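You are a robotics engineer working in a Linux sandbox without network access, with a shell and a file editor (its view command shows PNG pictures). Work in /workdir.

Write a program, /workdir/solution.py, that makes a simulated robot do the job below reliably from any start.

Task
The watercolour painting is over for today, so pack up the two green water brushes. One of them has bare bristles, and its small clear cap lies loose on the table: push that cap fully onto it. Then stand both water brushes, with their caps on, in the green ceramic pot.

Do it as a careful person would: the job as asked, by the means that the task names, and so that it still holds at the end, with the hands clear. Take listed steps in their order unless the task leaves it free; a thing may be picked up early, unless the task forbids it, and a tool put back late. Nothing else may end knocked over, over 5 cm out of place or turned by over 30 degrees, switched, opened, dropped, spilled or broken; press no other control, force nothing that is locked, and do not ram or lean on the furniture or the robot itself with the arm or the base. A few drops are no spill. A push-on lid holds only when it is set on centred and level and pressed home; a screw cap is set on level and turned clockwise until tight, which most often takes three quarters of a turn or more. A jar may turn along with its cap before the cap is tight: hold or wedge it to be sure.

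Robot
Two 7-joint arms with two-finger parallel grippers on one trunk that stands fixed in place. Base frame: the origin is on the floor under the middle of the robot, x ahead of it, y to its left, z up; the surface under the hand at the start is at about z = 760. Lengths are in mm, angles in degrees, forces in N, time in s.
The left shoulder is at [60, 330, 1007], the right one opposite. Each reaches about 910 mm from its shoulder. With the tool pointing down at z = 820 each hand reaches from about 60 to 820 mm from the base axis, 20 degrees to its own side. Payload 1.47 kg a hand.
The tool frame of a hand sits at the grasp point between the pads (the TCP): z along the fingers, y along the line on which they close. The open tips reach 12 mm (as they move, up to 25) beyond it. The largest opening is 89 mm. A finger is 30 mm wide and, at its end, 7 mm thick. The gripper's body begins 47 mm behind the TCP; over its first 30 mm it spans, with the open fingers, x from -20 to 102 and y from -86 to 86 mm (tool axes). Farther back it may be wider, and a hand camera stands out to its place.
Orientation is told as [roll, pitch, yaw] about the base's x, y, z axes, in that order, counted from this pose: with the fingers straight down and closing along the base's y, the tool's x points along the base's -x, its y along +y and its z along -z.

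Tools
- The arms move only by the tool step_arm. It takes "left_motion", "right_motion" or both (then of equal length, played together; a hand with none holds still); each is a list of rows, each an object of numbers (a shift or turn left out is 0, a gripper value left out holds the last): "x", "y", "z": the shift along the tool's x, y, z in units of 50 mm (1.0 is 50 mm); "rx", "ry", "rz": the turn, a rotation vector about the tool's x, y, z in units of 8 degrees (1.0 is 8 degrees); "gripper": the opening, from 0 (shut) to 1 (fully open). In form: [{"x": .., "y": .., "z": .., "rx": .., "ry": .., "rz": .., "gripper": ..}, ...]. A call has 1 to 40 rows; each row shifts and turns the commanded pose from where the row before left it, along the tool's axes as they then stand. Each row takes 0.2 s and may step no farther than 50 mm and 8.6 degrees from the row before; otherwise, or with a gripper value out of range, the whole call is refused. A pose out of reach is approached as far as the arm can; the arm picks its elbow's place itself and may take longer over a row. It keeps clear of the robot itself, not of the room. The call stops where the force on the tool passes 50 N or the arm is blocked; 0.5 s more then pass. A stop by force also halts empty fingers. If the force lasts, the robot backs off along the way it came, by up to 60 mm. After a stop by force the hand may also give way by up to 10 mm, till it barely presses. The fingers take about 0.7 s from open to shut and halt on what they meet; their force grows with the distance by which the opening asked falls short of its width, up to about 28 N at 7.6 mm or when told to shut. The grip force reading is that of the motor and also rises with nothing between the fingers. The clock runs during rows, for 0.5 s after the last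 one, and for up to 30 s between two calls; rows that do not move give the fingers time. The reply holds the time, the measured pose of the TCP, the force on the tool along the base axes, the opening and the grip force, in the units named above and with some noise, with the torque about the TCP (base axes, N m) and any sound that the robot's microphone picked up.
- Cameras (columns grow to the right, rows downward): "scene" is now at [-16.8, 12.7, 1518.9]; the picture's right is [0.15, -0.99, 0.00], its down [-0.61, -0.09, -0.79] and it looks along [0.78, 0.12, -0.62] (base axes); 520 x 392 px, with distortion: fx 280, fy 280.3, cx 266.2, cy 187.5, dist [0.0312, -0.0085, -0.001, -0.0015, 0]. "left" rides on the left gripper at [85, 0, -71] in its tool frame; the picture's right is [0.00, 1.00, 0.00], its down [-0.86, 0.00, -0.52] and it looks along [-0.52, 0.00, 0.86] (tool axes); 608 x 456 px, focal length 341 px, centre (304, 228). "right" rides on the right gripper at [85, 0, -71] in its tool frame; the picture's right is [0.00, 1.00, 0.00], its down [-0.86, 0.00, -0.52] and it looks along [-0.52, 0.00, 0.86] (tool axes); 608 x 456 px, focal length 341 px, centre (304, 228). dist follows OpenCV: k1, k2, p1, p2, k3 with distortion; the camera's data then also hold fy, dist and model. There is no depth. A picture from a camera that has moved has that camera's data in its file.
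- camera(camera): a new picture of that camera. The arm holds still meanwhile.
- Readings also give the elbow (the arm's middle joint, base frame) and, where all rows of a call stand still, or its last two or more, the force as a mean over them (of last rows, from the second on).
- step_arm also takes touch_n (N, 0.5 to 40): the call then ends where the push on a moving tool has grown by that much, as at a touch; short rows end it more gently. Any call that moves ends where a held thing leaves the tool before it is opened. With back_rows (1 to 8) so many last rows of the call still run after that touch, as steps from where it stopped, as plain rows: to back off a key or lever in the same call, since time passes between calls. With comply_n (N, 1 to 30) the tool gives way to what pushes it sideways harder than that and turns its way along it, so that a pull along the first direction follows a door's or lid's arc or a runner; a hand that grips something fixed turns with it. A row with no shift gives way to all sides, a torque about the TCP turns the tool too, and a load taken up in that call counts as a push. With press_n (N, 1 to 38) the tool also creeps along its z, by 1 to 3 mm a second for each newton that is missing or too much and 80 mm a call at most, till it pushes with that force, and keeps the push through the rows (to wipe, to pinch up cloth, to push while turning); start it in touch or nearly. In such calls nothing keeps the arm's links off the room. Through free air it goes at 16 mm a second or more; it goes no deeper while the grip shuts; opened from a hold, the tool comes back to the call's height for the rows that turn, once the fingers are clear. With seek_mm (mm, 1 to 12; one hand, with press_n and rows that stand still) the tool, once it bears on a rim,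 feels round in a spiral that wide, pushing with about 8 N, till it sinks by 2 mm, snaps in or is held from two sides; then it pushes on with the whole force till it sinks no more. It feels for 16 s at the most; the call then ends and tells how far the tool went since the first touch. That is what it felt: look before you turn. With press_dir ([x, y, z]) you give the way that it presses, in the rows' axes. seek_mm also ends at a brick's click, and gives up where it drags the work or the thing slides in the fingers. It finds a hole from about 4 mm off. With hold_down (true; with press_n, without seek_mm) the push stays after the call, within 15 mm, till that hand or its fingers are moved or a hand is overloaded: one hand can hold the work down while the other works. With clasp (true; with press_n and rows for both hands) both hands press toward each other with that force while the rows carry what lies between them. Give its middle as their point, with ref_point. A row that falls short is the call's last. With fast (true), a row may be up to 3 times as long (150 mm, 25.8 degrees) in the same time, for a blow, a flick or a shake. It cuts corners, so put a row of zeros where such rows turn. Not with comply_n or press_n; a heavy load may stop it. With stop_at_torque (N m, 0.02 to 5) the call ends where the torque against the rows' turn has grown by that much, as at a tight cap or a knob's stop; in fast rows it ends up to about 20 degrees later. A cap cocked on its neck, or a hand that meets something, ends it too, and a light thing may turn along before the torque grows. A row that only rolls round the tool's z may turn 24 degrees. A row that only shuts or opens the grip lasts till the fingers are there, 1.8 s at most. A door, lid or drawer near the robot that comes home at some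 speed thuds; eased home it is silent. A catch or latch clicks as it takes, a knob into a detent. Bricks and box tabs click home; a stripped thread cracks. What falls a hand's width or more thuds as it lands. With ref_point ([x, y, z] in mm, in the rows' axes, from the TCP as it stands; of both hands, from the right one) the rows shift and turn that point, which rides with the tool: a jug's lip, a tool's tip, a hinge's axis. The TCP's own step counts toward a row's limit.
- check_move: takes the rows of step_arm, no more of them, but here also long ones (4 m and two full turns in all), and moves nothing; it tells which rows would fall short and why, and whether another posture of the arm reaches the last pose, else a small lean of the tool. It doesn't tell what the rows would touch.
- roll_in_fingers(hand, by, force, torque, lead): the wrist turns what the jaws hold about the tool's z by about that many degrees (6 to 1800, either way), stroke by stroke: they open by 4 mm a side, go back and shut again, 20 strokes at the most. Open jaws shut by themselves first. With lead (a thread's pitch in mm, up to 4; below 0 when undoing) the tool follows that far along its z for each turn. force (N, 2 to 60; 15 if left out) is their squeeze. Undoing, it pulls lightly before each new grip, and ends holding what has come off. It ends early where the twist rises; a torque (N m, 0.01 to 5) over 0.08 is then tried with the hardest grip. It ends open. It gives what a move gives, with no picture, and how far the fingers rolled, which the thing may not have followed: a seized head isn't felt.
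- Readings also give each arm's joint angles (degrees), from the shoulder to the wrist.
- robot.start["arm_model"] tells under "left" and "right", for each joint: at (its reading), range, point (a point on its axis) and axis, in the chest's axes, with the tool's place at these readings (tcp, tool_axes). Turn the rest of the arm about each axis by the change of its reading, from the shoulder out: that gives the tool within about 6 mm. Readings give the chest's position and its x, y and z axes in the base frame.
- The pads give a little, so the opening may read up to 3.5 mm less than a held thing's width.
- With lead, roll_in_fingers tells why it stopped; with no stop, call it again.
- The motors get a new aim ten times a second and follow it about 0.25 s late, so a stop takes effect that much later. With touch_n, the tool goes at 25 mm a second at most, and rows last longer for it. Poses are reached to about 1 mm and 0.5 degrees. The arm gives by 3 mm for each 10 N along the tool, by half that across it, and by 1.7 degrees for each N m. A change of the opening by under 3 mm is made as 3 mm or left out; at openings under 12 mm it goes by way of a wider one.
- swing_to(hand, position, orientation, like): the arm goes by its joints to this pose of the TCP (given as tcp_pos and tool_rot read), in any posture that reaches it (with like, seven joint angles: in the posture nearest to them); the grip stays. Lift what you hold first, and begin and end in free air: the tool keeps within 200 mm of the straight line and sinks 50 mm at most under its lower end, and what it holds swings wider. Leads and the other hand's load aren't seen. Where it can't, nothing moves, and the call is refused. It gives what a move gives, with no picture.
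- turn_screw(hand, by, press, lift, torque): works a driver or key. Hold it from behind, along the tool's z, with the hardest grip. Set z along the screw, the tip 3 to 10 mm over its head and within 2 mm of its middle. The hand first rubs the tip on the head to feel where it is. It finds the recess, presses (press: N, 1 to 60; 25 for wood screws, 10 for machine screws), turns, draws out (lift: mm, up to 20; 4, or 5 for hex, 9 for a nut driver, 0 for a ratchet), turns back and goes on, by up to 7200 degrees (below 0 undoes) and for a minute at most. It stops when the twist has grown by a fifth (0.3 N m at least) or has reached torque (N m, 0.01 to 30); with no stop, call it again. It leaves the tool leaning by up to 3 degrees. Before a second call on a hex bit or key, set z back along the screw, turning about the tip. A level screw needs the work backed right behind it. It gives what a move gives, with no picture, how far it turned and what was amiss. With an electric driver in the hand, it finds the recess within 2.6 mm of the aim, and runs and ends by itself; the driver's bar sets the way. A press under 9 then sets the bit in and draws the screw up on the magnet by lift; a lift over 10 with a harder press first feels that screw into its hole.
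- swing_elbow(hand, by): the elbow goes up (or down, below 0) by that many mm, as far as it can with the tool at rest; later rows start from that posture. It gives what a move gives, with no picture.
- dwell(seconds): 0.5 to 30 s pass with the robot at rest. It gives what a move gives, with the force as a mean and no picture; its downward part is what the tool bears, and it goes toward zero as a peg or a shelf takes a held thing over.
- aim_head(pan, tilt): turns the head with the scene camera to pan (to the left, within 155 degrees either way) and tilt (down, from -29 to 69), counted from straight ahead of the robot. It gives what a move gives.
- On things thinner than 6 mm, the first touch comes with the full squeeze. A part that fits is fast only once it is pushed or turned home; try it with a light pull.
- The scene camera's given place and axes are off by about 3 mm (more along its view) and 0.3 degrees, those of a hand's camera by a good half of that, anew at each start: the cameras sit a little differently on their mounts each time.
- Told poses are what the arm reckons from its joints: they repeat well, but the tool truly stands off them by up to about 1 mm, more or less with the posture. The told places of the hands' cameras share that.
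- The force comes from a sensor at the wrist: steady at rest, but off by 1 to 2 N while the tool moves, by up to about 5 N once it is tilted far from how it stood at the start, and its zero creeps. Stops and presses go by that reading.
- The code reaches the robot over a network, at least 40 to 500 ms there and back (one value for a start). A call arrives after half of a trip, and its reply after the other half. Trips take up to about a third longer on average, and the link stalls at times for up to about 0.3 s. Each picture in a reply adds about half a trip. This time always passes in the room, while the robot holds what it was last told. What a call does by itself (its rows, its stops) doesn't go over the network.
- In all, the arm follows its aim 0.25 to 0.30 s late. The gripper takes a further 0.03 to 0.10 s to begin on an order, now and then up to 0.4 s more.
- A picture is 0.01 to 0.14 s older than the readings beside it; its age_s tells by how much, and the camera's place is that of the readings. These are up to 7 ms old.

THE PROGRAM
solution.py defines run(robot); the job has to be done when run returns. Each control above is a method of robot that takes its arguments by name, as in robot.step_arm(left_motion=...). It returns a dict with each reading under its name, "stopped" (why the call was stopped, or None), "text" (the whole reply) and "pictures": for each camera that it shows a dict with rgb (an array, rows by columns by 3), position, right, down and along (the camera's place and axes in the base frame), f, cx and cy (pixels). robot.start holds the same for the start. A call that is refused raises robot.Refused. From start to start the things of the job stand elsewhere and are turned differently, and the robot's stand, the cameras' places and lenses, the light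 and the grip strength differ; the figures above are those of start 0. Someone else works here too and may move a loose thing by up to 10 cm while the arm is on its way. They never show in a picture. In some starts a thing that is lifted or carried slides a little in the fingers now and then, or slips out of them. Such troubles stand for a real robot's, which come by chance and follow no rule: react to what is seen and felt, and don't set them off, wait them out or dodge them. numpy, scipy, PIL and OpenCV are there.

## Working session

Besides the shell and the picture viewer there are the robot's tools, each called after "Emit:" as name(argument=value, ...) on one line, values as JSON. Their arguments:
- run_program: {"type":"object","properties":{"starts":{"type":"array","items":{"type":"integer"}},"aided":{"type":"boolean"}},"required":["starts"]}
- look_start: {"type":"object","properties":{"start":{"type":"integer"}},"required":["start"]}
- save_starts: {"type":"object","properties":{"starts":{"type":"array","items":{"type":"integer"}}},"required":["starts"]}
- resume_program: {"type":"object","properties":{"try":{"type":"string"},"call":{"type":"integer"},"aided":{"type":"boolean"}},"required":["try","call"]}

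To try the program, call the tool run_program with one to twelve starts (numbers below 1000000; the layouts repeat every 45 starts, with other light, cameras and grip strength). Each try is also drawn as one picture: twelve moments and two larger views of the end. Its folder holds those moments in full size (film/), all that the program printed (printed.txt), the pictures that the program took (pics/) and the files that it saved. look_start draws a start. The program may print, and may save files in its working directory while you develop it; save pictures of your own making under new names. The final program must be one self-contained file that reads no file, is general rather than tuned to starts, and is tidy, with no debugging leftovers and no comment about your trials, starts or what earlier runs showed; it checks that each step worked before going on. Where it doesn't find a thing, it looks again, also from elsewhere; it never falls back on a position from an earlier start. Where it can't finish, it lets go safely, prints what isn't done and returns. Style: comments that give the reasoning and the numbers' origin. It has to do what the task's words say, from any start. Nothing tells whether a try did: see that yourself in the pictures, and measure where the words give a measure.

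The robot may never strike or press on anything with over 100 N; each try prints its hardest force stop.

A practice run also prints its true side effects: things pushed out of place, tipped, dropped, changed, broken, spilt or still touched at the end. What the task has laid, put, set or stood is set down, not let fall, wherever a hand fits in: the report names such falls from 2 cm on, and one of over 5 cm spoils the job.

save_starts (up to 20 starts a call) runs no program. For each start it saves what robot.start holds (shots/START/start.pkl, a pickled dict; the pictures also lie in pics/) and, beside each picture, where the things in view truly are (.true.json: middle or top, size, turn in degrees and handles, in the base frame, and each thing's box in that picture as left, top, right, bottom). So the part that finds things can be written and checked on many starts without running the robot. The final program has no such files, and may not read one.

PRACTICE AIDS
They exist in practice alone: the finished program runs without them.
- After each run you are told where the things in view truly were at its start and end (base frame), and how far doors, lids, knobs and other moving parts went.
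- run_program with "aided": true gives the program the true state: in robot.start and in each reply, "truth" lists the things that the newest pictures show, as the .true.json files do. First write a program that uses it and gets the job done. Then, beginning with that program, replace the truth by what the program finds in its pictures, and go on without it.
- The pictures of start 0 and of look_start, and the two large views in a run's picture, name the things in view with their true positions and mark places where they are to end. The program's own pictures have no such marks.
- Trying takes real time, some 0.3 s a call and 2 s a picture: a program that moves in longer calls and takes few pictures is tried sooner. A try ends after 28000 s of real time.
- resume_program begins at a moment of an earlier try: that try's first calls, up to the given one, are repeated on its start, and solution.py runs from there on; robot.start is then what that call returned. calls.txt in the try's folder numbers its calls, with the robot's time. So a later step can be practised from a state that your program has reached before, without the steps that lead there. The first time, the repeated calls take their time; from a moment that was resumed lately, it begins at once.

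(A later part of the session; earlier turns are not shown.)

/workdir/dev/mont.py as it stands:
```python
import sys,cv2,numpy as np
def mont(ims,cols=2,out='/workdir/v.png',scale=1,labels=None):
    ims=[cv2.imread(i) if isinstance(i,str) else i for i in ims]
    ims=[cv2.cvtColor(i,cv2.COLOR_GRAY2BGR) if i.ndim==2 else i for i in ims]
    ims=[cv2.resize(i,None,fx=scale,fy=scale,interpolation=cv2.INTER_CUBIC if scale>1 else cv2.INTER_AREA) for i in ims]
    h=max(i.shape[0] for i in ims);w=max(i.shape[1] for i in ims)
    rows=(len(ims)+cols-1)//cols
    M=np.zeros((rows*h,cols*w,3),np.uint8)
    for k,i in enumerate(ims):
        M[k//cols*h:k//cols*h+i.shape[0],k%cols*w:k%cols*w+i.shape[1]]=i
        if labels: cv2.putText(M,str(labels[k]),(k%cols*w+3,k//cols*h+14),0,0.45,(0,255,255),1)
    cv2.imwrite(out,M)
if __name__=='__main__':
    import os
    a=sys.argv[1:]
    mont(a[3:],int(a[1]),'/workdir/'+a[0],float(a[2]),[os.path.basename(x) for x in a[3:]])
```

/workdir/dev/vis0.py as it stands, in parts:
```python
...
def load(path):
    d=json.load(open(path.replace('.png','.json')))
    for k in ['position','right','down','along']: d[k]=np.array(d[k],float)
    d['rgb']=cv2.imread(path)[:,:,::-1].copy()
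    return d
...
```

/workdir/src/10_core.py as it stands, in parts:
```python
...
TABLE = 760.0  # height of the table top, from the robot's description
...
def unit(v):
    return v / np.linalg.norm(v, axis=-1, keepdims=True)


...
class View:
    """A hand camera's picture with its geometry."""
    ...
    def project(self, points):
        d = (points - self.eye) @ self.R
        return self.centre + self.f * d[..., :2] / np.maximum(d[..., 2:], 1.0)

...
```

Emit:
run_program(starts=[0,1,2,3,4,6], aided=true)

```text
start 0: the program ran to its end; ended at 59 s after 49 calls; force stops 0; side effects: water brush is still touched; water brush cap is still touched; picture: runs/012_start0/film.png
truly, at the start (base frame, mm): painting water brush middle [702.0, -232.0, 768.0], turned -179.0 degrees; spare water brush middle [755.0, 147.0, 768.0], turned -79.0 degrees; brush pot middle [544.0, 60.0, 810.0], turned 80.0 degrees; black gesso jar lid middle [719.0, 220.0, 814.0], turned 5.0 degrees; black ink pad lid middle [710.0, -770.0, 774.0], turned -94.0 degrees; black ink pad middle [710.0, -770.0, 767.0], turned -94.0 degrees; spare water brush cap middle [696.0, 135.0, 771.0], turned -79.0 degrees; white art board middle [710.0, -550.0, 761.0], turned -3.0 degrees; black gesso jar middle [719.0, 220.0, 789.0], turned 5.0 degrees; upper clip handle middle [762.0, 185.0, 770.0], turned to -0.0 degrees (shut 0.0, open 24.0); heat tool switch middle [769.0, 325.0, 804.0], slid to 0.0 (shut 0.0, open 8.0); wide letter clip middle [765.0, 181.0, 764.0], turned -142.0 degrees
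truly, at the end (base frame, mm): painting water brush middle [509.0, -30.0, 960.0], turned -136.0 degrees; brush pot top [544.0, 60.0, 767.0], turned 80.0 degrees; spare water brush middle [755.0, 147.0, 768.0], turned -78.0 degrees; painting water brush cap middle [445.0, 48.0, 956.0], turned -134.0 degrees; brush pot middle [544.0, 60.0, 810.0], turned 80.0 degrees; stamped watercolour card middle [717.0, -59.0, 760.0], its own corners [[634.0, 37.0, 760.0], [643.0, -181.0, 760.0], [772.0, -175.0, 760.0], [844.0, 46.0, 760.0]], 100% lying open; spare water brush cap middle [696.0, 134.0, 771.0], turned -78.0 degrees; black gesso jar lid middle [719.0, 220.0, 814.0], turned 5.0 degrees; black gesso jar middle [719.0, 220.0, 789.0], turned 5.0 degrees; upper clip handle middle [762.0, 185.0, 770.0], turned to -0.0 degrees (shut 0.0, open 24.0); wide letter clip middle [765.0, 181.0, 764.0], turned -142.0 degrees; matte medium cap middle [894.0, 168.0, 863.0], turned -38.0 degrees
truly, parts that move: upper clip handle turns from 0 (shut) to 24 (open) degrees: -0 at the start, -0 to -0 on the way, -0 at the end; heat tool switch slides from 0 (shut) to 8 (open) mm: 0 at the start, 0 to 0 on the way, 0 at the end; journal cover turns from 0 (shut) to 189 (open) degrees: -0 at the start, -0 to -0 on the way, -0 at the end
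z 785.7
heldP1 31.2 [ 8.   0.1 17.6] 19.1 28.1
lean 15
z 0.1695686662354774
heldC1 44.0 [-6.3  0.3 22.1] 11.9 27.4
ownP 45.6 [ 9.7 -0.2 18.2] 19.1 28.1
crossC 54.1 [-6.8  0.3 22.2] 11.9 28.0
ownC0 54.1 [-6.8  0.3 22.2] 11.9 28.0
crossP 58.6 [-6.2  0.6 22. ] 11.9 27.6
ownP2 58.6 [ 8.4 -0.4 17.9] 19.1 28.4

start 1: the program crashed; ended at 50 s after 41 calls; force stops 0; side effects: water brush is still touched; water brush cap is still touched; picture: runs/012_start1/film.png
truly, at the start (base frame, mm): painting water brush middle [602.0, -132.0, 768.0], turned -179.0 degrees; spare water brush middle [655.0, 247.0, 768.0], turned -79.0 degrees; brush pot middle [452.0, -49.0, 810.0], turned 114.0 degrees; quarter sheet of kitchen paper middle [675.0, -295.0, 760.0], its own corners [[613.0, -248.0, 760.0], [628.0, -357.0, 760.0], [737.0, -342.0, 760.0], [722.0, -233.0, 760.0]], 100% lying open; stamped watercolour card middle [617.0, 41.0, 760.0], its own corners [[534.0, 137.0, 760.0], [543.0, -81.0, 760.0], [672.0, -75.0, 760.0], [744.0, 146.0, 760.0]], 100% lying open; black gesso jar lid middle [619.0, 320.0, 814.0], turned 5.0 degrees; spare water brush cap middle [596.0, 235.0, 771.0], turned -79.0 degrees; black gesso jar middle [619.0, 320.0, 789.0], turned 5.0 degrees; black disc magnet middle [778.0, -157.0, 770.0], turned -84.0 degrees; black disc magnet middle [779.0, -137.0, 770.0], turned -98.0 degrees; black disc magnet middle [780.0, -175.0, 770.0], turned -87.0 degrees; black disc magnet middle [796.0, -154.0, 770.0], turned -102.0 degrees; black disc magnet middle [797.0, -137.0, 770.0], turned -70.0 degrees; black disc magnet middle [798.0, -172.0, 770.0], turned -85.0 degrees; upper clip handle middle [662.0, 285.0, 770.0], turned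 to -0.0 degrees (shut 0.0, open 24.0); rinse water jar middle [800.0, -285.0, 807.0], turned -90.0 degrees
truly, at the end (base frame, mm): painting water brush middle [509.0, -30.0, 960.0], turned -136.0 degrees; brush pot top [452.0, -49.0, 767.0], turned 114.0 degrees; spare water brush middle [654.0, 248.0, 768.0], turned -79.0 degrees; painting water brush cap middle [700.0, 230.0, 900.0], turned -112.0 degrees; matte medium cap middle [794.0, 268.0, 863.0], turned -38.0 degrees; matte medium bottle middle [794.0, 268.0, 814.0], turned -38.0 degrees; black gesso jar lid middle [619.0, 320.0, 814.0], turned 5.0 degrees; upper clip handle middle [662.0, 285.0, 770.0], turned to -0.0 degrees (shut 0.0, open 24.0); wide letter clip middle [665.0, 281.0, 764.0], turned -142.0 degrees; spare water brush cap middle [596.0, 236.0, 771.0], turned -79.0 degrees; black gesso jar middle [619.0, 320.0, 789.0], turned 5.0 degrees; brush pot middle [452.0, -49.0, 810.0], turned 114.0 degrees; journal cover middle [833.0, 365.0, 786.0], turned to -0.0 degrees (shut 0.0, open 189.0); heat tool switch middle [669.0, 425.0, 804.0], slid to 0.0 (shut 0.0, open 8.0); art journal middle [833.0, 367.0, 772.0], turned -97.0 degrees; stamped watercolour card middle [617.0, 41.0, 760.0], its own corners [[534.0, 137.0, 760.0], [543.0, -81.0, 760.0], [672.0, -75.0, 760.0], [744.0, 146.0, 760.0]], 100% lying open
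truly, parts that move: upper clip handle turns from 0 (shut) to 24 (open) degrees: -0 at the start, -0 to -0 on the way, -0 at the end; heat tool switch slides from 0 (shut) to 8 (open) mm: 0 at the start, 0 to 0 on the way, 0 at the end; journal cover turns from 0 (shut) to 189 (open) degrees: -0 at the start, -0 to -0 on the way, -0 at the end
z 785.5
heldP1 34.4 [ 8.3 -0.1 17.3] 19.1 28.1
lean 0
z -0.10000000000002274
heldC1 47.8 [-5.  -0.1 19.1] 12.5 28.0
ownP 49.8 [ 9.  -0.1 17.7] 19.1 28.0
Traceback (most recent call last):
  File "solution.py", line 267, in run
    g.swing('left',[PM.shifted(70*away),PM,PL]); g.line('left',PM); rel('right',C,'crossC','left'); rel('left',C,'ownC0')
    ~~~~~~~^^^^^^^^^^^^^^^^^^^^^^^^^^^^^^^^^^^^
  File "solution.py", line 192, in swing
    r=s.call('swing_to',hand=h,position=g.p.tolist(),orientation=Rotation.from_matrix(g.R@TOOL_DOWN).as_euler('xyz',degrees=True).tolist(),like=o[1].tolist())
  File "solution.py", line 177, in call
    r=getattr(s.robot,name)(**k); s.state.update(r)
Refused: it found no way there; nothing moved

start 2: the program crashed; ended at 46 s after 41 calls; force stops 0; side effects: water brush is still touched; water brush cap is still touched; picture: runs/012_start2/film.png
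truly, at the start (base frame, mm): painting water brush middle [702.0, -132.0, 768.0], turned -179.0 degrees; spare water brush middle [755.0, 247.0, 768.0], turned -79.0 degrees; black ink pad lid middle [710.0, -670.0, 774.0], turned -94.0 degrees; black ink pad middle [710.0, -670.0, 767.0], turned -94.0 degrees; brush pot middle [560.0, 11.0, 810.0], turned 89.0 degrees; white art board middle [710.0, -450.0, 761.0], turned -3.0 degrees; black gesso jar lid middle [719.0, 320.0, 814.0], turned 5.0 degrees; spare water brush cap middle [696.0, 235.0, 771.0], turned -79.0 degrees; black gesso jar middle [719.0, 320.0, 789.0], turned 5.0 degrees
truly, at the end (base frame, mm): painting water brush middle [510.0, -29.0, 960.0], turned -136.0 degrees; brush pot top [560.0, 11.0, 767.0], turned 89.0 degrees; spare water brush middle [755.0, 247.0, 768.0], turned -79.0 degrees; painting water brush cap middle [799.0, 230.0, 900.0], turned -113.0 degrees; matte medium cap middle [894.0, 268.0, 863.0], turned -38.0 degrees; matte medium bottle middle [894.0, 268.0, 814.0], turned -38.0 degrees; black gesso jar lid middle [719.0, 320.0, 814.0], turned 5.0 degrees; upper clip handle middle [762.0, 285.0, 770.0], turned to -0.0 degrees (shut 0.0, open 24.0); wide letter clip middle [765.0, 281.0, 764.0], turned -142.0 degrees; brush pot middle [560.0, 11.0, 810.0], turned 89.0 degrees; black gesso jar middle [719.0, 320.0, 789.0], turned 5.0 degrees; heat tool switch middle [769.0, 425.0, 804.0], slid to 0.0 (shut 0.0, open 8.0); journal cover middle [933.0, 365.0, 786.0], turned to -0.0 degrees (shut 0.0, open 189.0); art journal middle [933.0, 367.0, 772.0], turned -97.0 degrees; stamped watercolour card middle [717.0, 41.0, 760.0], its own corners [[634.0, 137.0, 760.0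], [643.0, -81.0, 760.0], [772.0, -75.0, 760.0], [844.0, 146.0, 760.0]], 100% lying open; heat tool middle [772.0, 461.0, 782.0], turned 86.0 degrees
truly, parts that move: upper clip handle turns from 0 (shut) to 24 (open) degrees: -0 at the start, -0 to -0 on the way, -0 at the end; heat tool switch slides from 0 (shut) to 8 (open) mm: 0 at the start, 0 to 0 on the way, 0 at the end; journal cover turns from 0 (shut) to 189 (open) degrees: -0 at the start, -0 to -0 on the way, -0 at the end
z 785.7
heldP1 31.3 [ 8.8  0.2 17.3] 19.1 28.3
lean 10
z 1.1750835096908077
heldC1 44.0 [-5.4  0.3 23. ] 12.2 27.8
ownP 45.5 [ 8.8  0.8 16.2] 19.1 28.0
Traceback (most recent call last):
  File "solution.py", line 267, in run
    g.swing('left',[PM.shifted(70*away),PM,PL]); g.line('left',PM); rel('right',C,'crossC','left'); rel('left',C,'ownC0')
    ~~~~~~~^^^^^^^^^^^^^^^^^^^^^^^^^^^^^^^^^^^^
  File "solution.py", line 192, in swing
    r=s.call('swing_to',hand=h,position=g.p.tolist(),orientation=Rotation.from_matrix(g.R@TOOL_DOWN).as_euler('xyz',degrees=True).tolist(),like=o[1].tolist())
  File "solution.py", line 177, in call
    r=getattr(s.robot,name)(**k); s.state.update(r)
Refused: it found no way there; nothing moved

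start 3: the program crashed; ended at 51 s after 41 calls; force stops 0; side effects: water brush is still touched; water brush cap is still touched; picture: runs/012_start3/film.png
truly, at the start (base frame, mm): painting water brush middle [602.0, -132.0, 768.0], turned -179.0 degrees; brush pot top [391.0, 206.0, 767.0], turned -25.0 degrees; spare water brush middle [655.0, 247.0, 768.0], turned -79.0 degrees; brush pot middle [391.0, 206.0, 810.0], turned -25.0 degrees; black gesso jar lid middle [619.0, 320.0, 814.0], turned 5.0 degrees; black gesso jar middle [619.0, 320.0, 789.0], turned 5.0 degrees; spare water brush cap middle [596.0, 235.0, 771.0], turned -79.0 degrees; heat tool switch middle [669.0, 425.0, 804.0], slid to 0.0 (shut 0.0, open 8.0); upper clip handle middle [662.0, 285.0, 770.0], turned to -0.0 degrees (shut 0.0, open 24.0); wide letter clip middle [665.0, 281.0, 764.0], turned -142.0 degrees; heat tool middle [671.0, 461.0, 782.0], turned 86.0 degrees; painting water brush cap middle [700.0, 230.0, 765.0], turned -112.0 degrees; matte medium cap middle [794.0, 269.0, 863.0], turned -38.0 degrees; stamped watercolour card middle [617.0, 42.0, 760.0], its own corners [[534.0, 137.0, 760.0], [543.0, -80.0, 760.0], [672.0, -74.0, 760.0], [744.0, 146.0, 760.0]], 100% lying open; matte medium bottle middle [794.0, 269.0, 814.0], turned -38.0 degrees; flat gesso brush middle [609.0, 584.0, 765.0], turned -2.0 degrees
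truly, at the end (base frame, mm): painting water brush middle [507.0, -25.0, 961.0], turned -138.0 degrees; brush pot top [391.0, 206.0, 767.0], turned -25.0 degrees; spare water brush middle [655.0, 248.0, 768.0], turned -78.0 degrees; painting water brush cap middle [701.0, 230.0, 900.0], turned -111.0 degrees; matte medium cap middle [794.0, 269.0, 863.0], turned -38.0 degrees; matte medium bottle middle [794.0, 269.0, 814.0], turned -38.0 degrees; black gesso jar lid middle [619.0, 320.0, 814.0], turned 5.0 degrees; upper clip handle middle [662.0, 285.0, 770.0], turned to -0.0 degrees (shut 0.0, open 24.0); wide letter clip middle [665.0, 281.0, 764.0], turned -142.0 degrees; spare water brush cap middle [596.0, 235.0, 771.0], turned -78.0 degrees; black gesso jar middle [619.0, 320.0, 789.0], turned 5.0 degrees; journal cover middle [833.0, 365.0, 786.0], turned to -0.0 degrees (shut 0.0, open 189.0); heat tool switch middle [669.0, 425.0, 804.0], slid to 0.0 (shut 0.0, open 8.0); art journal middle [833.0, 367.0, 772.0], turned -97.0 degrees; stamped watercolour card middle [617.0, 42.0, 760.0], its own corners [[534.0, 137.0, 760.0], [543.0, -80.0, 760.0], [672.0, -74.0, 760.0], [744.0, 146.0, 760.0]], 100% lying open; watercolour palette middle [822.0, 45.0, 768.0], turned -88.0 degrees
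truly, parts that move: heat tool switch slides from 0 (shut) to 8 (open) mm: 0 at the start, 0 to 0 on the way, 0 at the end; upper clip handle turns from 0 (shut) to 24 (open) degrees: -0 at the start, -0 to -0 on the way, -0 at the end; journal cover turns from 0 (shut) to 189 (open) degrees: -0 at the start, -0 to -0 on the way, -0 at the end
z 785.4
heldP1 34.8 [ 8.  -0.  17.6] 19.2 27.6
lean 0
z 1.2999999999999545
heldC1 48.7 [-5.7 -0.4 20.8] 12.5 28.3
ownP 50.7 [13.5  0.3 16.5] 19.2 28.6
Traceback (most recent call last):
  File "solution.py", line 267, in run
    g.swing('left',[PM.shifted(70*away),PM,PL]); g.line('left',PM); rel('right',C,'crossC','left'); rel('left',C,'ownC0')
    ~~~~~~~^^^^^^^^^^^^^^^^^^^^^^^^^^^^^^^^^^^^
  File "solution.py", line 192, in swing
    r=s.call('swing_to',hand=h,position=g.p.tolist(),orientation=Rotation.from_matrix(g.R@TOOL_DOWN).as_euler('xyz',degrees=True).tolist(),like=o[1].tolist())
  File "solution.py", line 177, in call
    r=getattr(s.robot,name)(**k); s.state.update(r)
Refused: it found no way there; nothing moved

start 4: the program crashed; ended at 53 s after 41 calls; force stops 0; side effects: water brush is still touched; water brush cap is still touched; picture: runs/012_start4/film.png
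truly, at the start (base frame, mm): painting water brush middle [652.0, -132.0, 768.0], turned -179.0 degrees; spare water brush middle [705.0, 247.0, 768.0], turned -79.0 degrees; brush pot middle [514.0, 195.0, 810.0], turned 81.0 degrees; black gesso jar lid middle [669.0, 320.0, 814.0], turned 5.0 degrees; spare water brush cap middle [646.0, 235.0, 771.0], turned -79.0 degrees; black gesso jar middle [669.0, 320.0, 789.0], turned 5.0 degrees; upper clip handle middle [712.0, 285.0, 770.0], turned to -0.0 degrees (shut 0.0, open 24.0); wide letter clip middle [715.0, 281.0, 764.0], turned -142.0 degrees; painting water brush cap middle [750.0, 230.0, 765.0], turned -112.0 degrees; stamped watercolour card middle [667.0, 42.0, 760.0], its own corners [[584.0, 137.0, 760.0], [593.0, -80.0, 760.0], [722.0, -74.0, 760.0], [794.0, 146.0, 760.0]], 100% lying open; white art board middle [660.0, -450.0, 761.0], turned -3.0 degrees; black ink pad lid middle [660.0, -670.0, 774.0], turned -94.0 degrees; heat tool middle [721.0, 461.0, 782.0], turned 86.0 degrees; black ink pad middle [660.0, -670.0, 767.0], turned -94.0 degrees; matte medium cap middle [844.0, 269.0, 863.0], turned -38.0 degrees
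truly, at the end (base frame, mm): painting water brush middle [509.0, -29.0, 960.0], turned -136.0 degrees; brush pot top [514.0, 195.0, 767.0], turned 81.0 degrees; spare water brush middle [705.0, 245.0, 768.0], turned -76.0 degrees; painting water brush cap middle [750.0, 230.0, 901.0], turned -111.0 degrees; matte medium cap middle [844.0, 269.0, 863.0], turned -38.0 degrees; matte medium bottle middle [844.0, 269.0, 814.0], turned -38.0 degrees; black gesso jar lid middle [669.0, 320.0, 814.0], turned 5.0 degrees; upper clip handle middle [712.0, 285.0, 770.0], turned to -0.0 degrees (shut 0.0, open 24.0); wide letter clip middle [715.0, 281.0, 764.0], turned -142.0 degrees; spare water brush cap middle [648.0, 228.0, 772.0], turned -76.0 degrees; black gesso jar middle [669.0, 320.0, 789.0], turned 5.0 degrees; journal cover middle [883.0, 365.0, 786.0], turned to -0.0 degrees (shut 0.0, open 189.0); heat tool switch middle [719.0, 425.0, 804.0], slid to 0.0 (shut 0.0, open 8.0); art journal middle [883.0, 367.0, 772.0], turned -97.0 degrees; stamped watercolour card middle [667.0, 42.0, 760.0], its own corners [[584.0, 137.0, 760.0], [593.0, -80.0, 760.0], [722.0, -74.0, 760.0], [794.0, 146.0, 760.0]], 100% lying open; watercolour palette middle [872.0, 45.0, 768.0], turned -88.0 degrees
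truly, parts that move: upper clip handle turns from 0 (shut) to 24 (open) degrees: -0 at the start, -0 to -0 on the way, -0 at the end; heat tool switch slides from 0 (shut) to 8 (open) mm: 0 at the start, 0 to 0 on the way, 0 at the end; journal cover turns from 0 (shut) to 189 (open) degrees: -0 at the start, -0 to -0 on the way, -0 at the end
z 785.5
heldP1 35.5 [ 8.4 -0.1 18.4] 19.2 28.6
lean 0
z 0.10000000000002274
MOVED 50.4 heldC1 spare water brush cap [646.0, 235.0, 771.0] [648.0, 228.0, 772.0] -79.0 -76.0 87
heldC1 50.4 [-6.6 -0.5 20.3] 12.4 28.3
ownP 52.4 [ 8.3 -0.1 18. ] 19.2 27.4
Traceback (most recent call last):
  File "solution.py", line 267, in run
    g.swing('left',[PM.shifted(70*away),PM,PL]); g.line('left',PM); rel('right',C,'crossC','left'); rel('left',C,'ownC0')
    ~~~~~~~^^^^^^^^^^^^^^^^^^^^^^^^^^^^^^^^^^^^
  File "solution.py", line 192, in swing
    r=s.call('swing_to',hand=h,position=g.p.tolist(),orientation=Rotation.from_matrix(g.R@TOOL_DOWN).as_euler('xyz',degrees=True).tolist(),like=o[1].tolist())
  File "solution.py", line 177, in call
    r=getattr(s.robot,name)(**k); s.state.update(r)
Refused: it found no way there; nothing moved

start 6: the program crashed; ended at 57 s after 41 calls; force stops 0; side effects: water brush is still touched; water brush cap is still touched; picture: runs/012_start6/film.png
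truly, at the start (base frame, mm): painting water brush middle [652.0, -182.0, 768.0], turned -179.0 degrees; spare water brush middle [705.0, 197.0, 768.0], turned -79.0 degrees; brush pot middle [451.0, 119.0, 810.0], turned 34.0 degrees; stamped watercolour card middle [667.0, -9.0, 760.0], its own corners [[584.0, 87.0, 760.0], [593.0, -131.0, 760.0], [722.0, -125.0, 760.0], [794.0, 96.0, 760.0]], 100% lying open; black gesso jar lid middle [669.0, 270.0, 814.0], turned 5.0 degrees; spare water brush cap middle [646.0, 185.0, 771.0], turned -79.0 degrees; black gesso jar middle [669.0, 270.0, 789.0], turned 5.0 degrees; upper clip handle middle [712.0, 235.0, 770.0], turned to -0.0 degrees (shut 0.0, open 24.0); heat tool switch middle [719.0, 375.0, 804.0], slid to 0.0 (shut 0.0, open 8.0)
truly, at the end (base frame, mm): painting water brush middle [510.0, -29.0, 960.0], turned -136.0 degrees; brush pot top [451.0, 119.0, 767.0], turned 34.0 degrees; spare water brush middle [705.0, 195.0, 768.0], turned -76.0 degrees; painting water brush cap middle [751.0, 180.0, 900.0], turned -112.0 degrees; matte medium cap middle [844.0, 218.0, 863.0], turned -38.0 degrees; matte medium bottle middle [844.0, 218.0, 814.0], turned -38.0 degrees; black gesso jar lid middle [669.0, 270.0, 814.0], turned 5.0 degrees; upper clip handle middle [712.0, 235.0, 770.0], turned to -0.0 degrees (shut 0.0, open 24.0); wide letter clip middle [715.0, 231.0, 764.0], turned -142.0 degrees; spare water brush cap middle [647.0, 179.0, 772.0], turned -76.0 degrees; black gesso jar middle [669.0, 270.0, 789.0], turned 5.0 degrees; heat tool switch middle [719.0, 375.0, 804.0], slid to 0.0 (shut 0.0, open 8.0); journal cover middle [883.0, 315.0, 786.0], turned to -0.0 degrees (shut 0.0, open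 189.0); brush pot middle [451.0, 119.0, 810.0], turned 34.0 degrees; art journal middle [883.0, 317.0, 772.0], turned -97.0 degrees; stamped watercolour card middle [667.0, -9.0, 760.0], its own corners [[584.0, 87.0, 760.0], [593.0, -131.0, 760.0], [722.0, -125.0, 760.0], [794.0, 96.0, 760.0]], 100% lying open
truly, parts that move: upper clip handle turns from 0 (shut) to 24 (open) degrees: -0 at the start, -0 to -0 on the way, -0 at the end; heat tool switch slides from 0 (shut) to 8 (open) mm: 0 at the start, 0 to 0 on the way, 0 at the end; journal cover turns from 0 (shut) to 189 (open) degrees: -0 at the start, -0 to -0 on the way, -0 at the end
z 785.5
heldP1 37.8 [ 8.6  0.1 18. ] 19.2 27.8
lean 5
z 0.2877964064914522
MOVED 53.7 heldC1 spare water brush cap [646.0, 185.0, 771.0] [647.0, 179.0, 772.0] -79.0 -76.0 87
heldC1 53.7 [-4.  -0.5 22. ] 12.4 27.6
ownP 55.9 [ 7.6  0.6 16.9] 19.2 28.2
Traceback (most recent call last):
  File "solution.py", line 267, in run
    g.swing('left',[PM.shifted(70*away),PM,PL]); g.line('left',PM); rel('right',C,'crossC','left'); rel('left',C,'ownC0')
    ~~~~~~~^^^^^^^^^^^^^^^^^^^^^^^^^^^^^^^^^^^^
  File "solution.py", line 192, in swing
    r=s.call('swing_to',hand=h,position=g.p.tolist(),orientation=Rotation.from_matrix(g.R@TOOL_DOWN).as_euler('xyz',degrees=True).tolist(),like=o[1].tolist())
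  File "solution.py", line 177, in call
    r=getattr(s.robot,name)(**k); s.state.update(r)
Refused: it found no way there; nothing moved
```

```bash
cd /workdir && cat > dev/data.py <<'E'
import sys,pickle,glob,numpy as np,cv2
sys.path.insert(0,'/workdir/dev')
from mont import mont
C='painting water brush cap';P='painting water brush';S='spare water brush';POT='brush pot';SC='spare water brush cap'
def logs(pat):
    return {f.split('/')[-2]:pickle.load(open(f,'rb')) for f in sorted(glob.glob('/workdir/runs/%s/log.pkl'%pat))}
def get(L,tag,hand=None,k=-1):
    r=[e for e in L if e['tag']==tag and hand in (None,e['hand'])]
    return r[k] if r else None
def tr(e,name):
    return next((t for t in e['truth'] or [] if t['name']==name and 'centre' in t),None)
def tax(t):
    a=np.radians(t['yaw']-90);k=np.radians(t['tilt'])
    return np.array([np.cos(a)*np.sin(k),np.sin(a)*np.sin(k),np.cos(k)])
def patch(v,o,u,w,ur,wr,res):
    a=np.arange(ur[0],ur[1],res);b=np.arange(wr[0],wr[1],res)
    X=np.array(o,float)+a[None,:,None]*np.array(u,float)+b[:,None,None]*np.array(w,float)
    uv=v.project(X).astype(np.float32)
    return cv2.remap(v.rgb,uv[...,0],uv[...,1],cv2.INTER_CUBIC)
E
cat > dev/t1.py <<'E'
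exec(open('/workdir/src/10_core.py').read()); from data import *
ims=[];lab=[]
for n,L in logs('012*').items():
    for tag in ['surveya','lookSa','lookSb','aboveC','midC','nearC']:
        e=get(L,tag,'left'); t=tr(get(L,'lookSa'),C); v=View(e['pic']); a=unit(tax(t)*[1,1,0])
        ims.append(patch(v,t['centre'],a,np.cross(a,Z),(-36,36),(-22,22),0.25)[:,:,::-1]); lab.append(n[4:]+tag)
mont(ims,6,labels=lab)
E
cd dev && python3 t1.py
```

```text
(no output)
```

View /workdir/v.png

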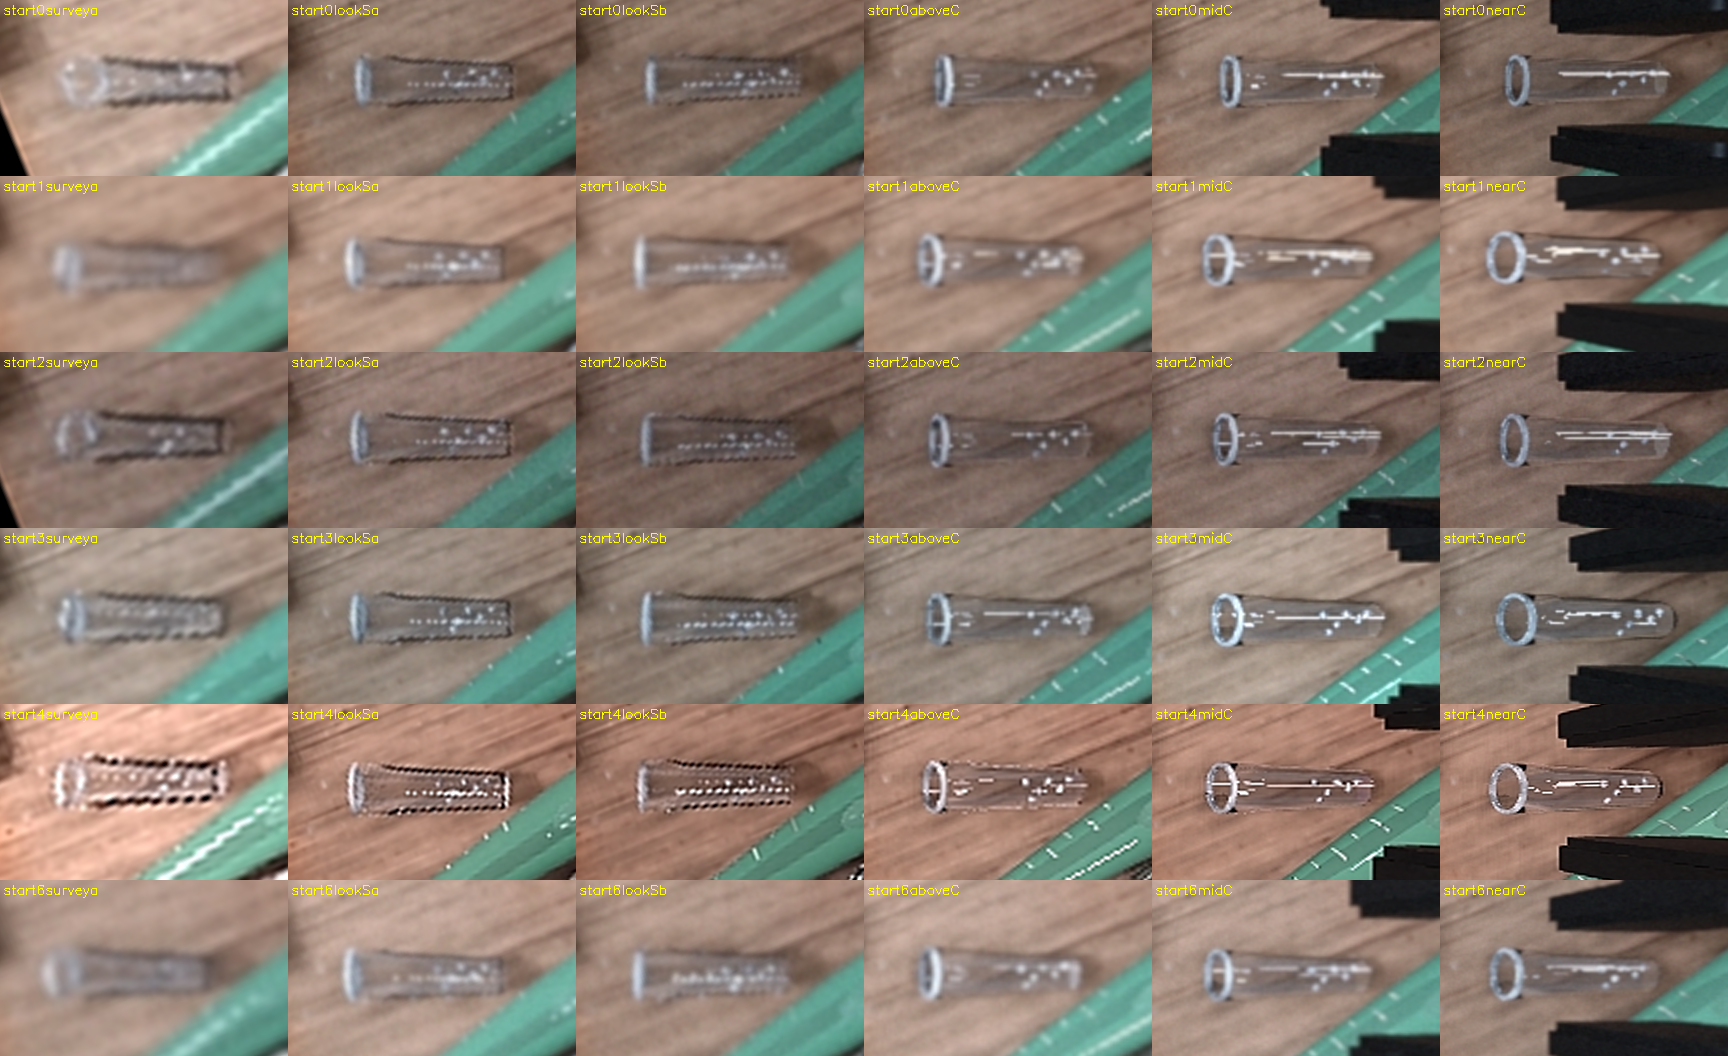

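```bash
cd /workdir/dev && cat > t2.py <<'E'
exec(open('/workdir/src/10_core.py').read()); from data import *
L=logs('012_start0')['012_start0']
tags=['heldP1','heldC1','crossC','ownC0','crossP','ownP2']
mont([get(L,t)['pic']['rgb'][:,:,::-1] for t in tags],3,labels=tags)
E
python3 t2.py; cd ..; grep -h -i "check_move" runs/*/calls.txt | head -3; head -c 600 runs/012_start1/calls.txt; tail -n 2 runs/012_start1/calls.txt | cut -c1-600
```

```text
1 4.2 s swing_to
2 4.3 s camera
3 6.0 s step_arm
4 6.1 s camera
5 10.8 s swing_to
6 11.0 s camera
7 12.6 s step_arm
8 12.8 s camera
9 15.0 s step_arm
10 15.2 s camera
11 16.6 s step_arm
12 16.8 s camera
13 19.2 s step_arm
14 19.4 s camera
15 20.8 s step_arm
16 21.0 s camera
17 24.4 s swing_to
18 25.7 s step_arm
19 25.9 s camera
20 27.5 s step_arm
21 27.7 s camera
22 30.4 s step_arm
23 31.6 s step_arm
24 32.7 s step_arm
25 34.4 s step_arm
26 34.6 s camera
27 36.8 s swing_to
28 38.1 s step_arm
29 38.3 s camera
30 39.7 s step_arm
31 39.9 s camera
32 41.3 s step_arm
33 41.5 s camera
34 43.9 s step39 49.8 s swing_to
40 50.0 s camera
```

View /workdir/v.png

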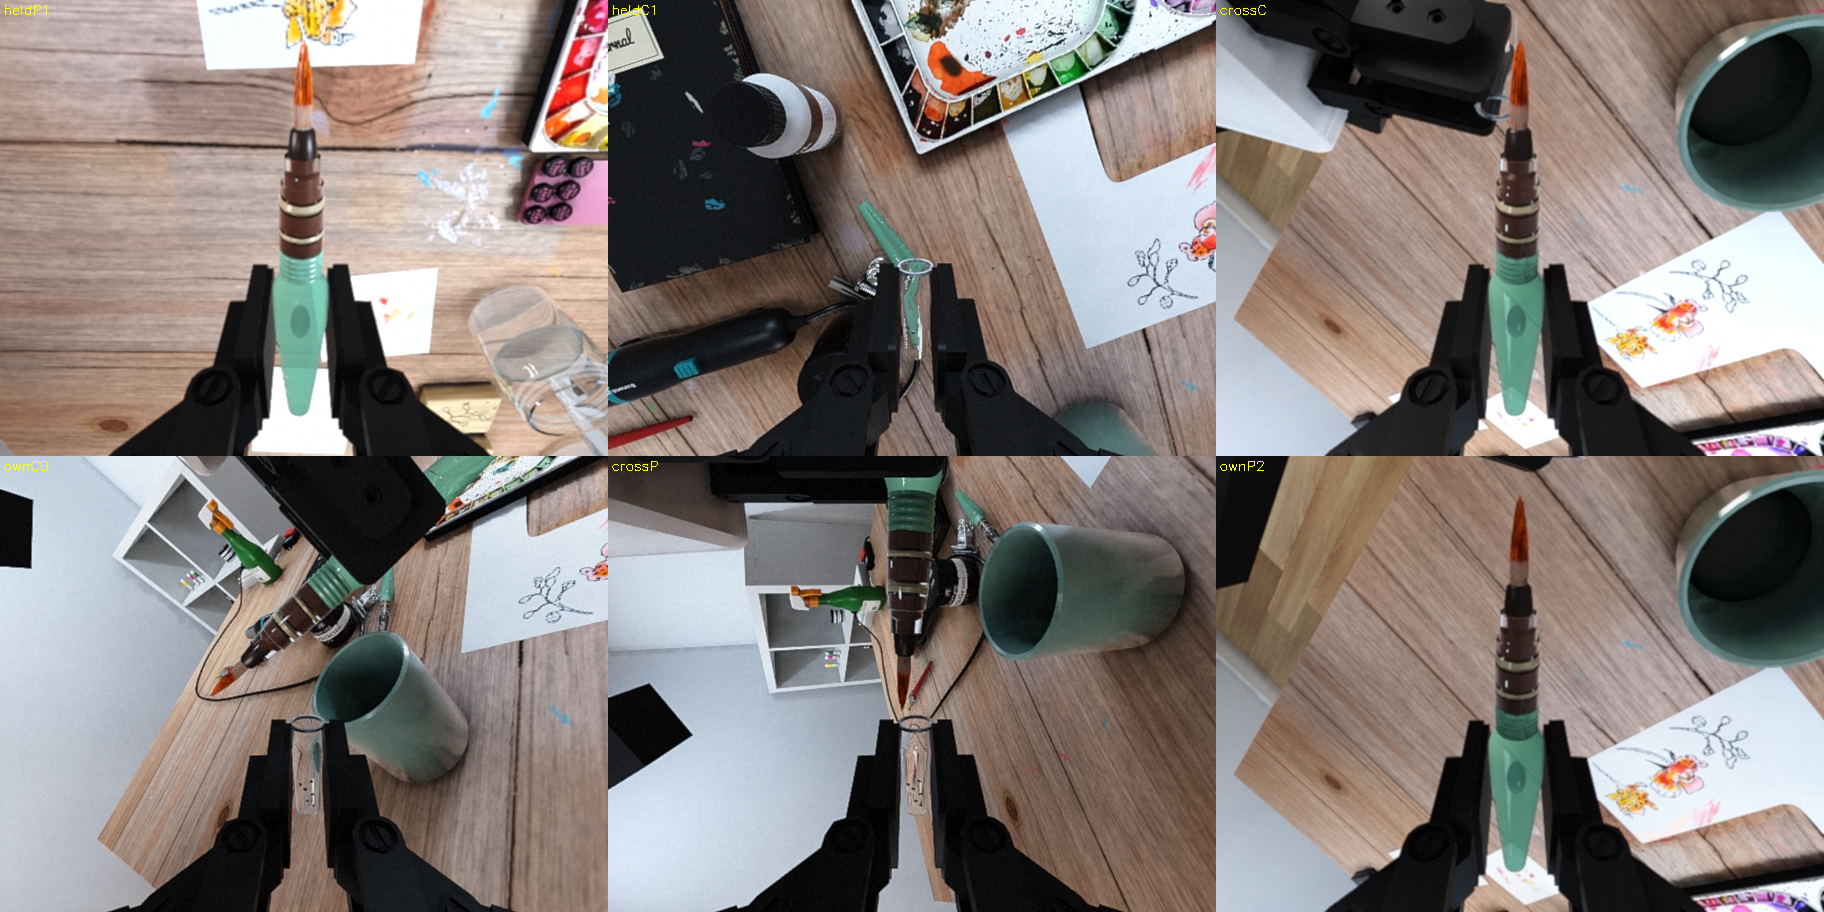

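```bash
cd /workdir/dev && cat > t3.py <<'E'
exec(open('/workdir/src/10_core.py').read()); from data import *
import time
def stereo(a,b,res=1.0):
    base=b.eye-a.eye; bl=np.linalg.norm(base[:2]); u=unit(base*[1,1,0]); w=np.cross(u,Z); H=a.eye[2]-TABLE
    o=a.eye*[1,1,0]+TABLE*Z
    us=np.arange(-H*0.9-48,H*0.9+bl,res); ws=np.arange(-0.7*H,0.7*H,res)
    G=o+us[None,:,None]*u+ws[:,None,None]*w
    ims=[];ok=[]
    for v in (a,b):
        uv=v.project(G).astype(np.float32)
        ims.append(cv2.remap(v.rgb,uv[...,0],uv[...,1],cv2.INTER_LINEAR))
    m=cv2.StereoSGBM_create(-16,64,5,P1=8*75,P2=40*75,disp12MaxDiff=1,uniquenessRatio=12,speckleWindowSize=60,speckleRange=1,mode=cv2.STEREO_SGBM_MODE_HH4)
    d=m.compute(ims[0],ims[1])/16*res
    h=H*d/(bl+d); h[d<-16]=np.nan
    return ims,h
ims=[]
for n,L in list(logs('012*').items())[1:6:2]:
    for tag,hand in [('survey','left'),('lookS','left')]:
        a,b=[View(get(L,tag+k,hand)['pic']) for k in 'ab']
        t=time.time(); I,h=stereo(a,b); print(time.time()-t,np.nanmedian(h))
        c=cv2.applyColorMap(np.uint8(np.clip(np.sqrt(np.clip(np.nan_to_num(h)+4,0,200)/130)*255,0,255)),cv2.COLORMAP_JET); c[np.isnan(h)]=0
        ims+=[cv2.resize(x,(480,360),interpolation=cv2.INTER_AREA) for x in (I[0][:,:,::-1],c)]
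mont(ims,4)
E
python3 t3.py
```

```text
0.3580164909362793 0.0
0.09522485733032227 -0.23593328836547497
0.265167236328125 0.0
0.09234428405761719 0.241997920546611
0.27547287940979004 -2.1199046382472853
0.09062647819519043 -2.9039909640741715
```

View /workdir/v.png

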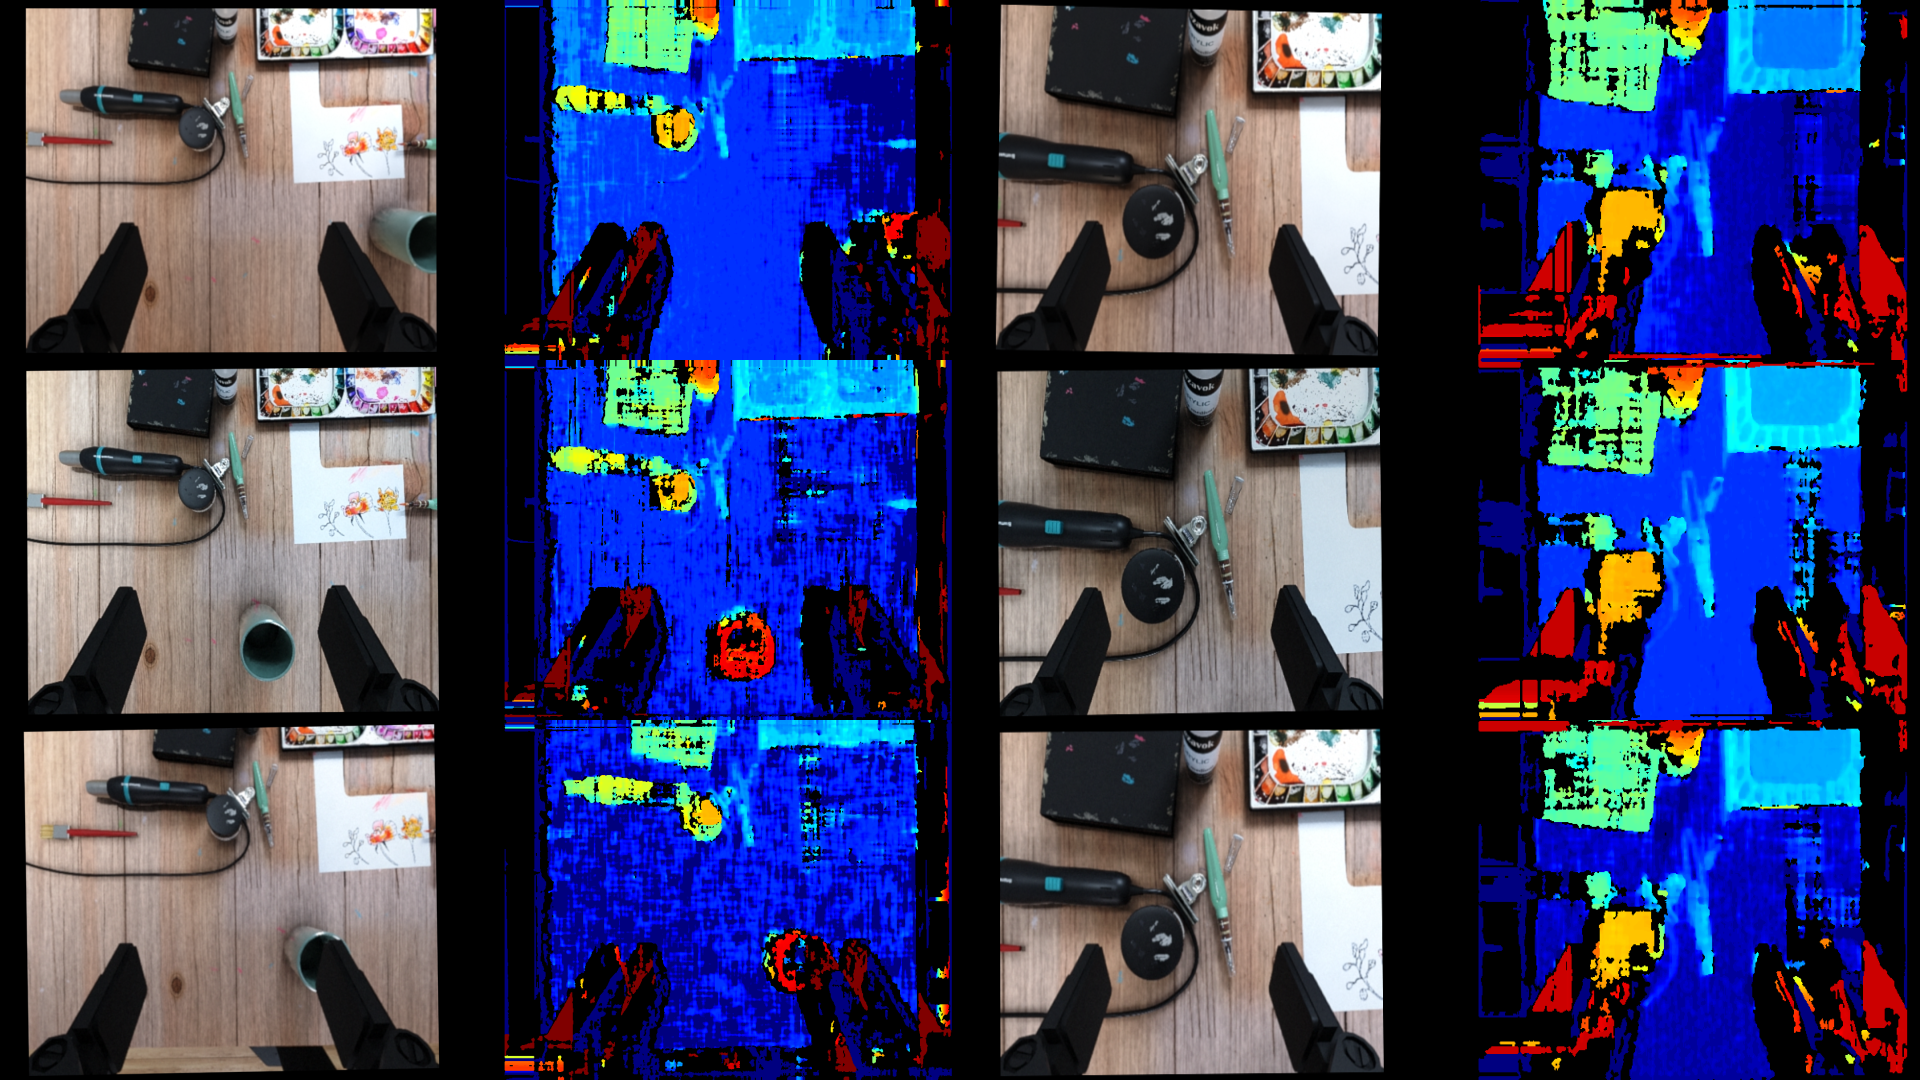

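```bash
cd /workdir/dev && cat > t1.py <<'E'
exec(open('/workdir/src/10_core.py').read()); from data import *
ims=[];lab=[]
for n,L in logs('012*').items():
    for tag,h,nm in [('surveya','left',S),('lookSa','left',S),('surveya','right',P),('lookPa','right',P),('aboveP','right',P)]:
        e=get(L,tag,h); t=tr(get(L,'lookSa' if nm==S else 'lookPa'),nm); v=View(e['pic']); a=tax(t)
        ims.append(patch(v,t['centre']-74*a,a,np.cross(a,Z),(75,165),(-16,16),0.25)[:,:,::-1]); lab.append(n[4:]+tag)
mont(ims,5,labels=lab)
E
python3 t1.py
```

```text
(no output)
```

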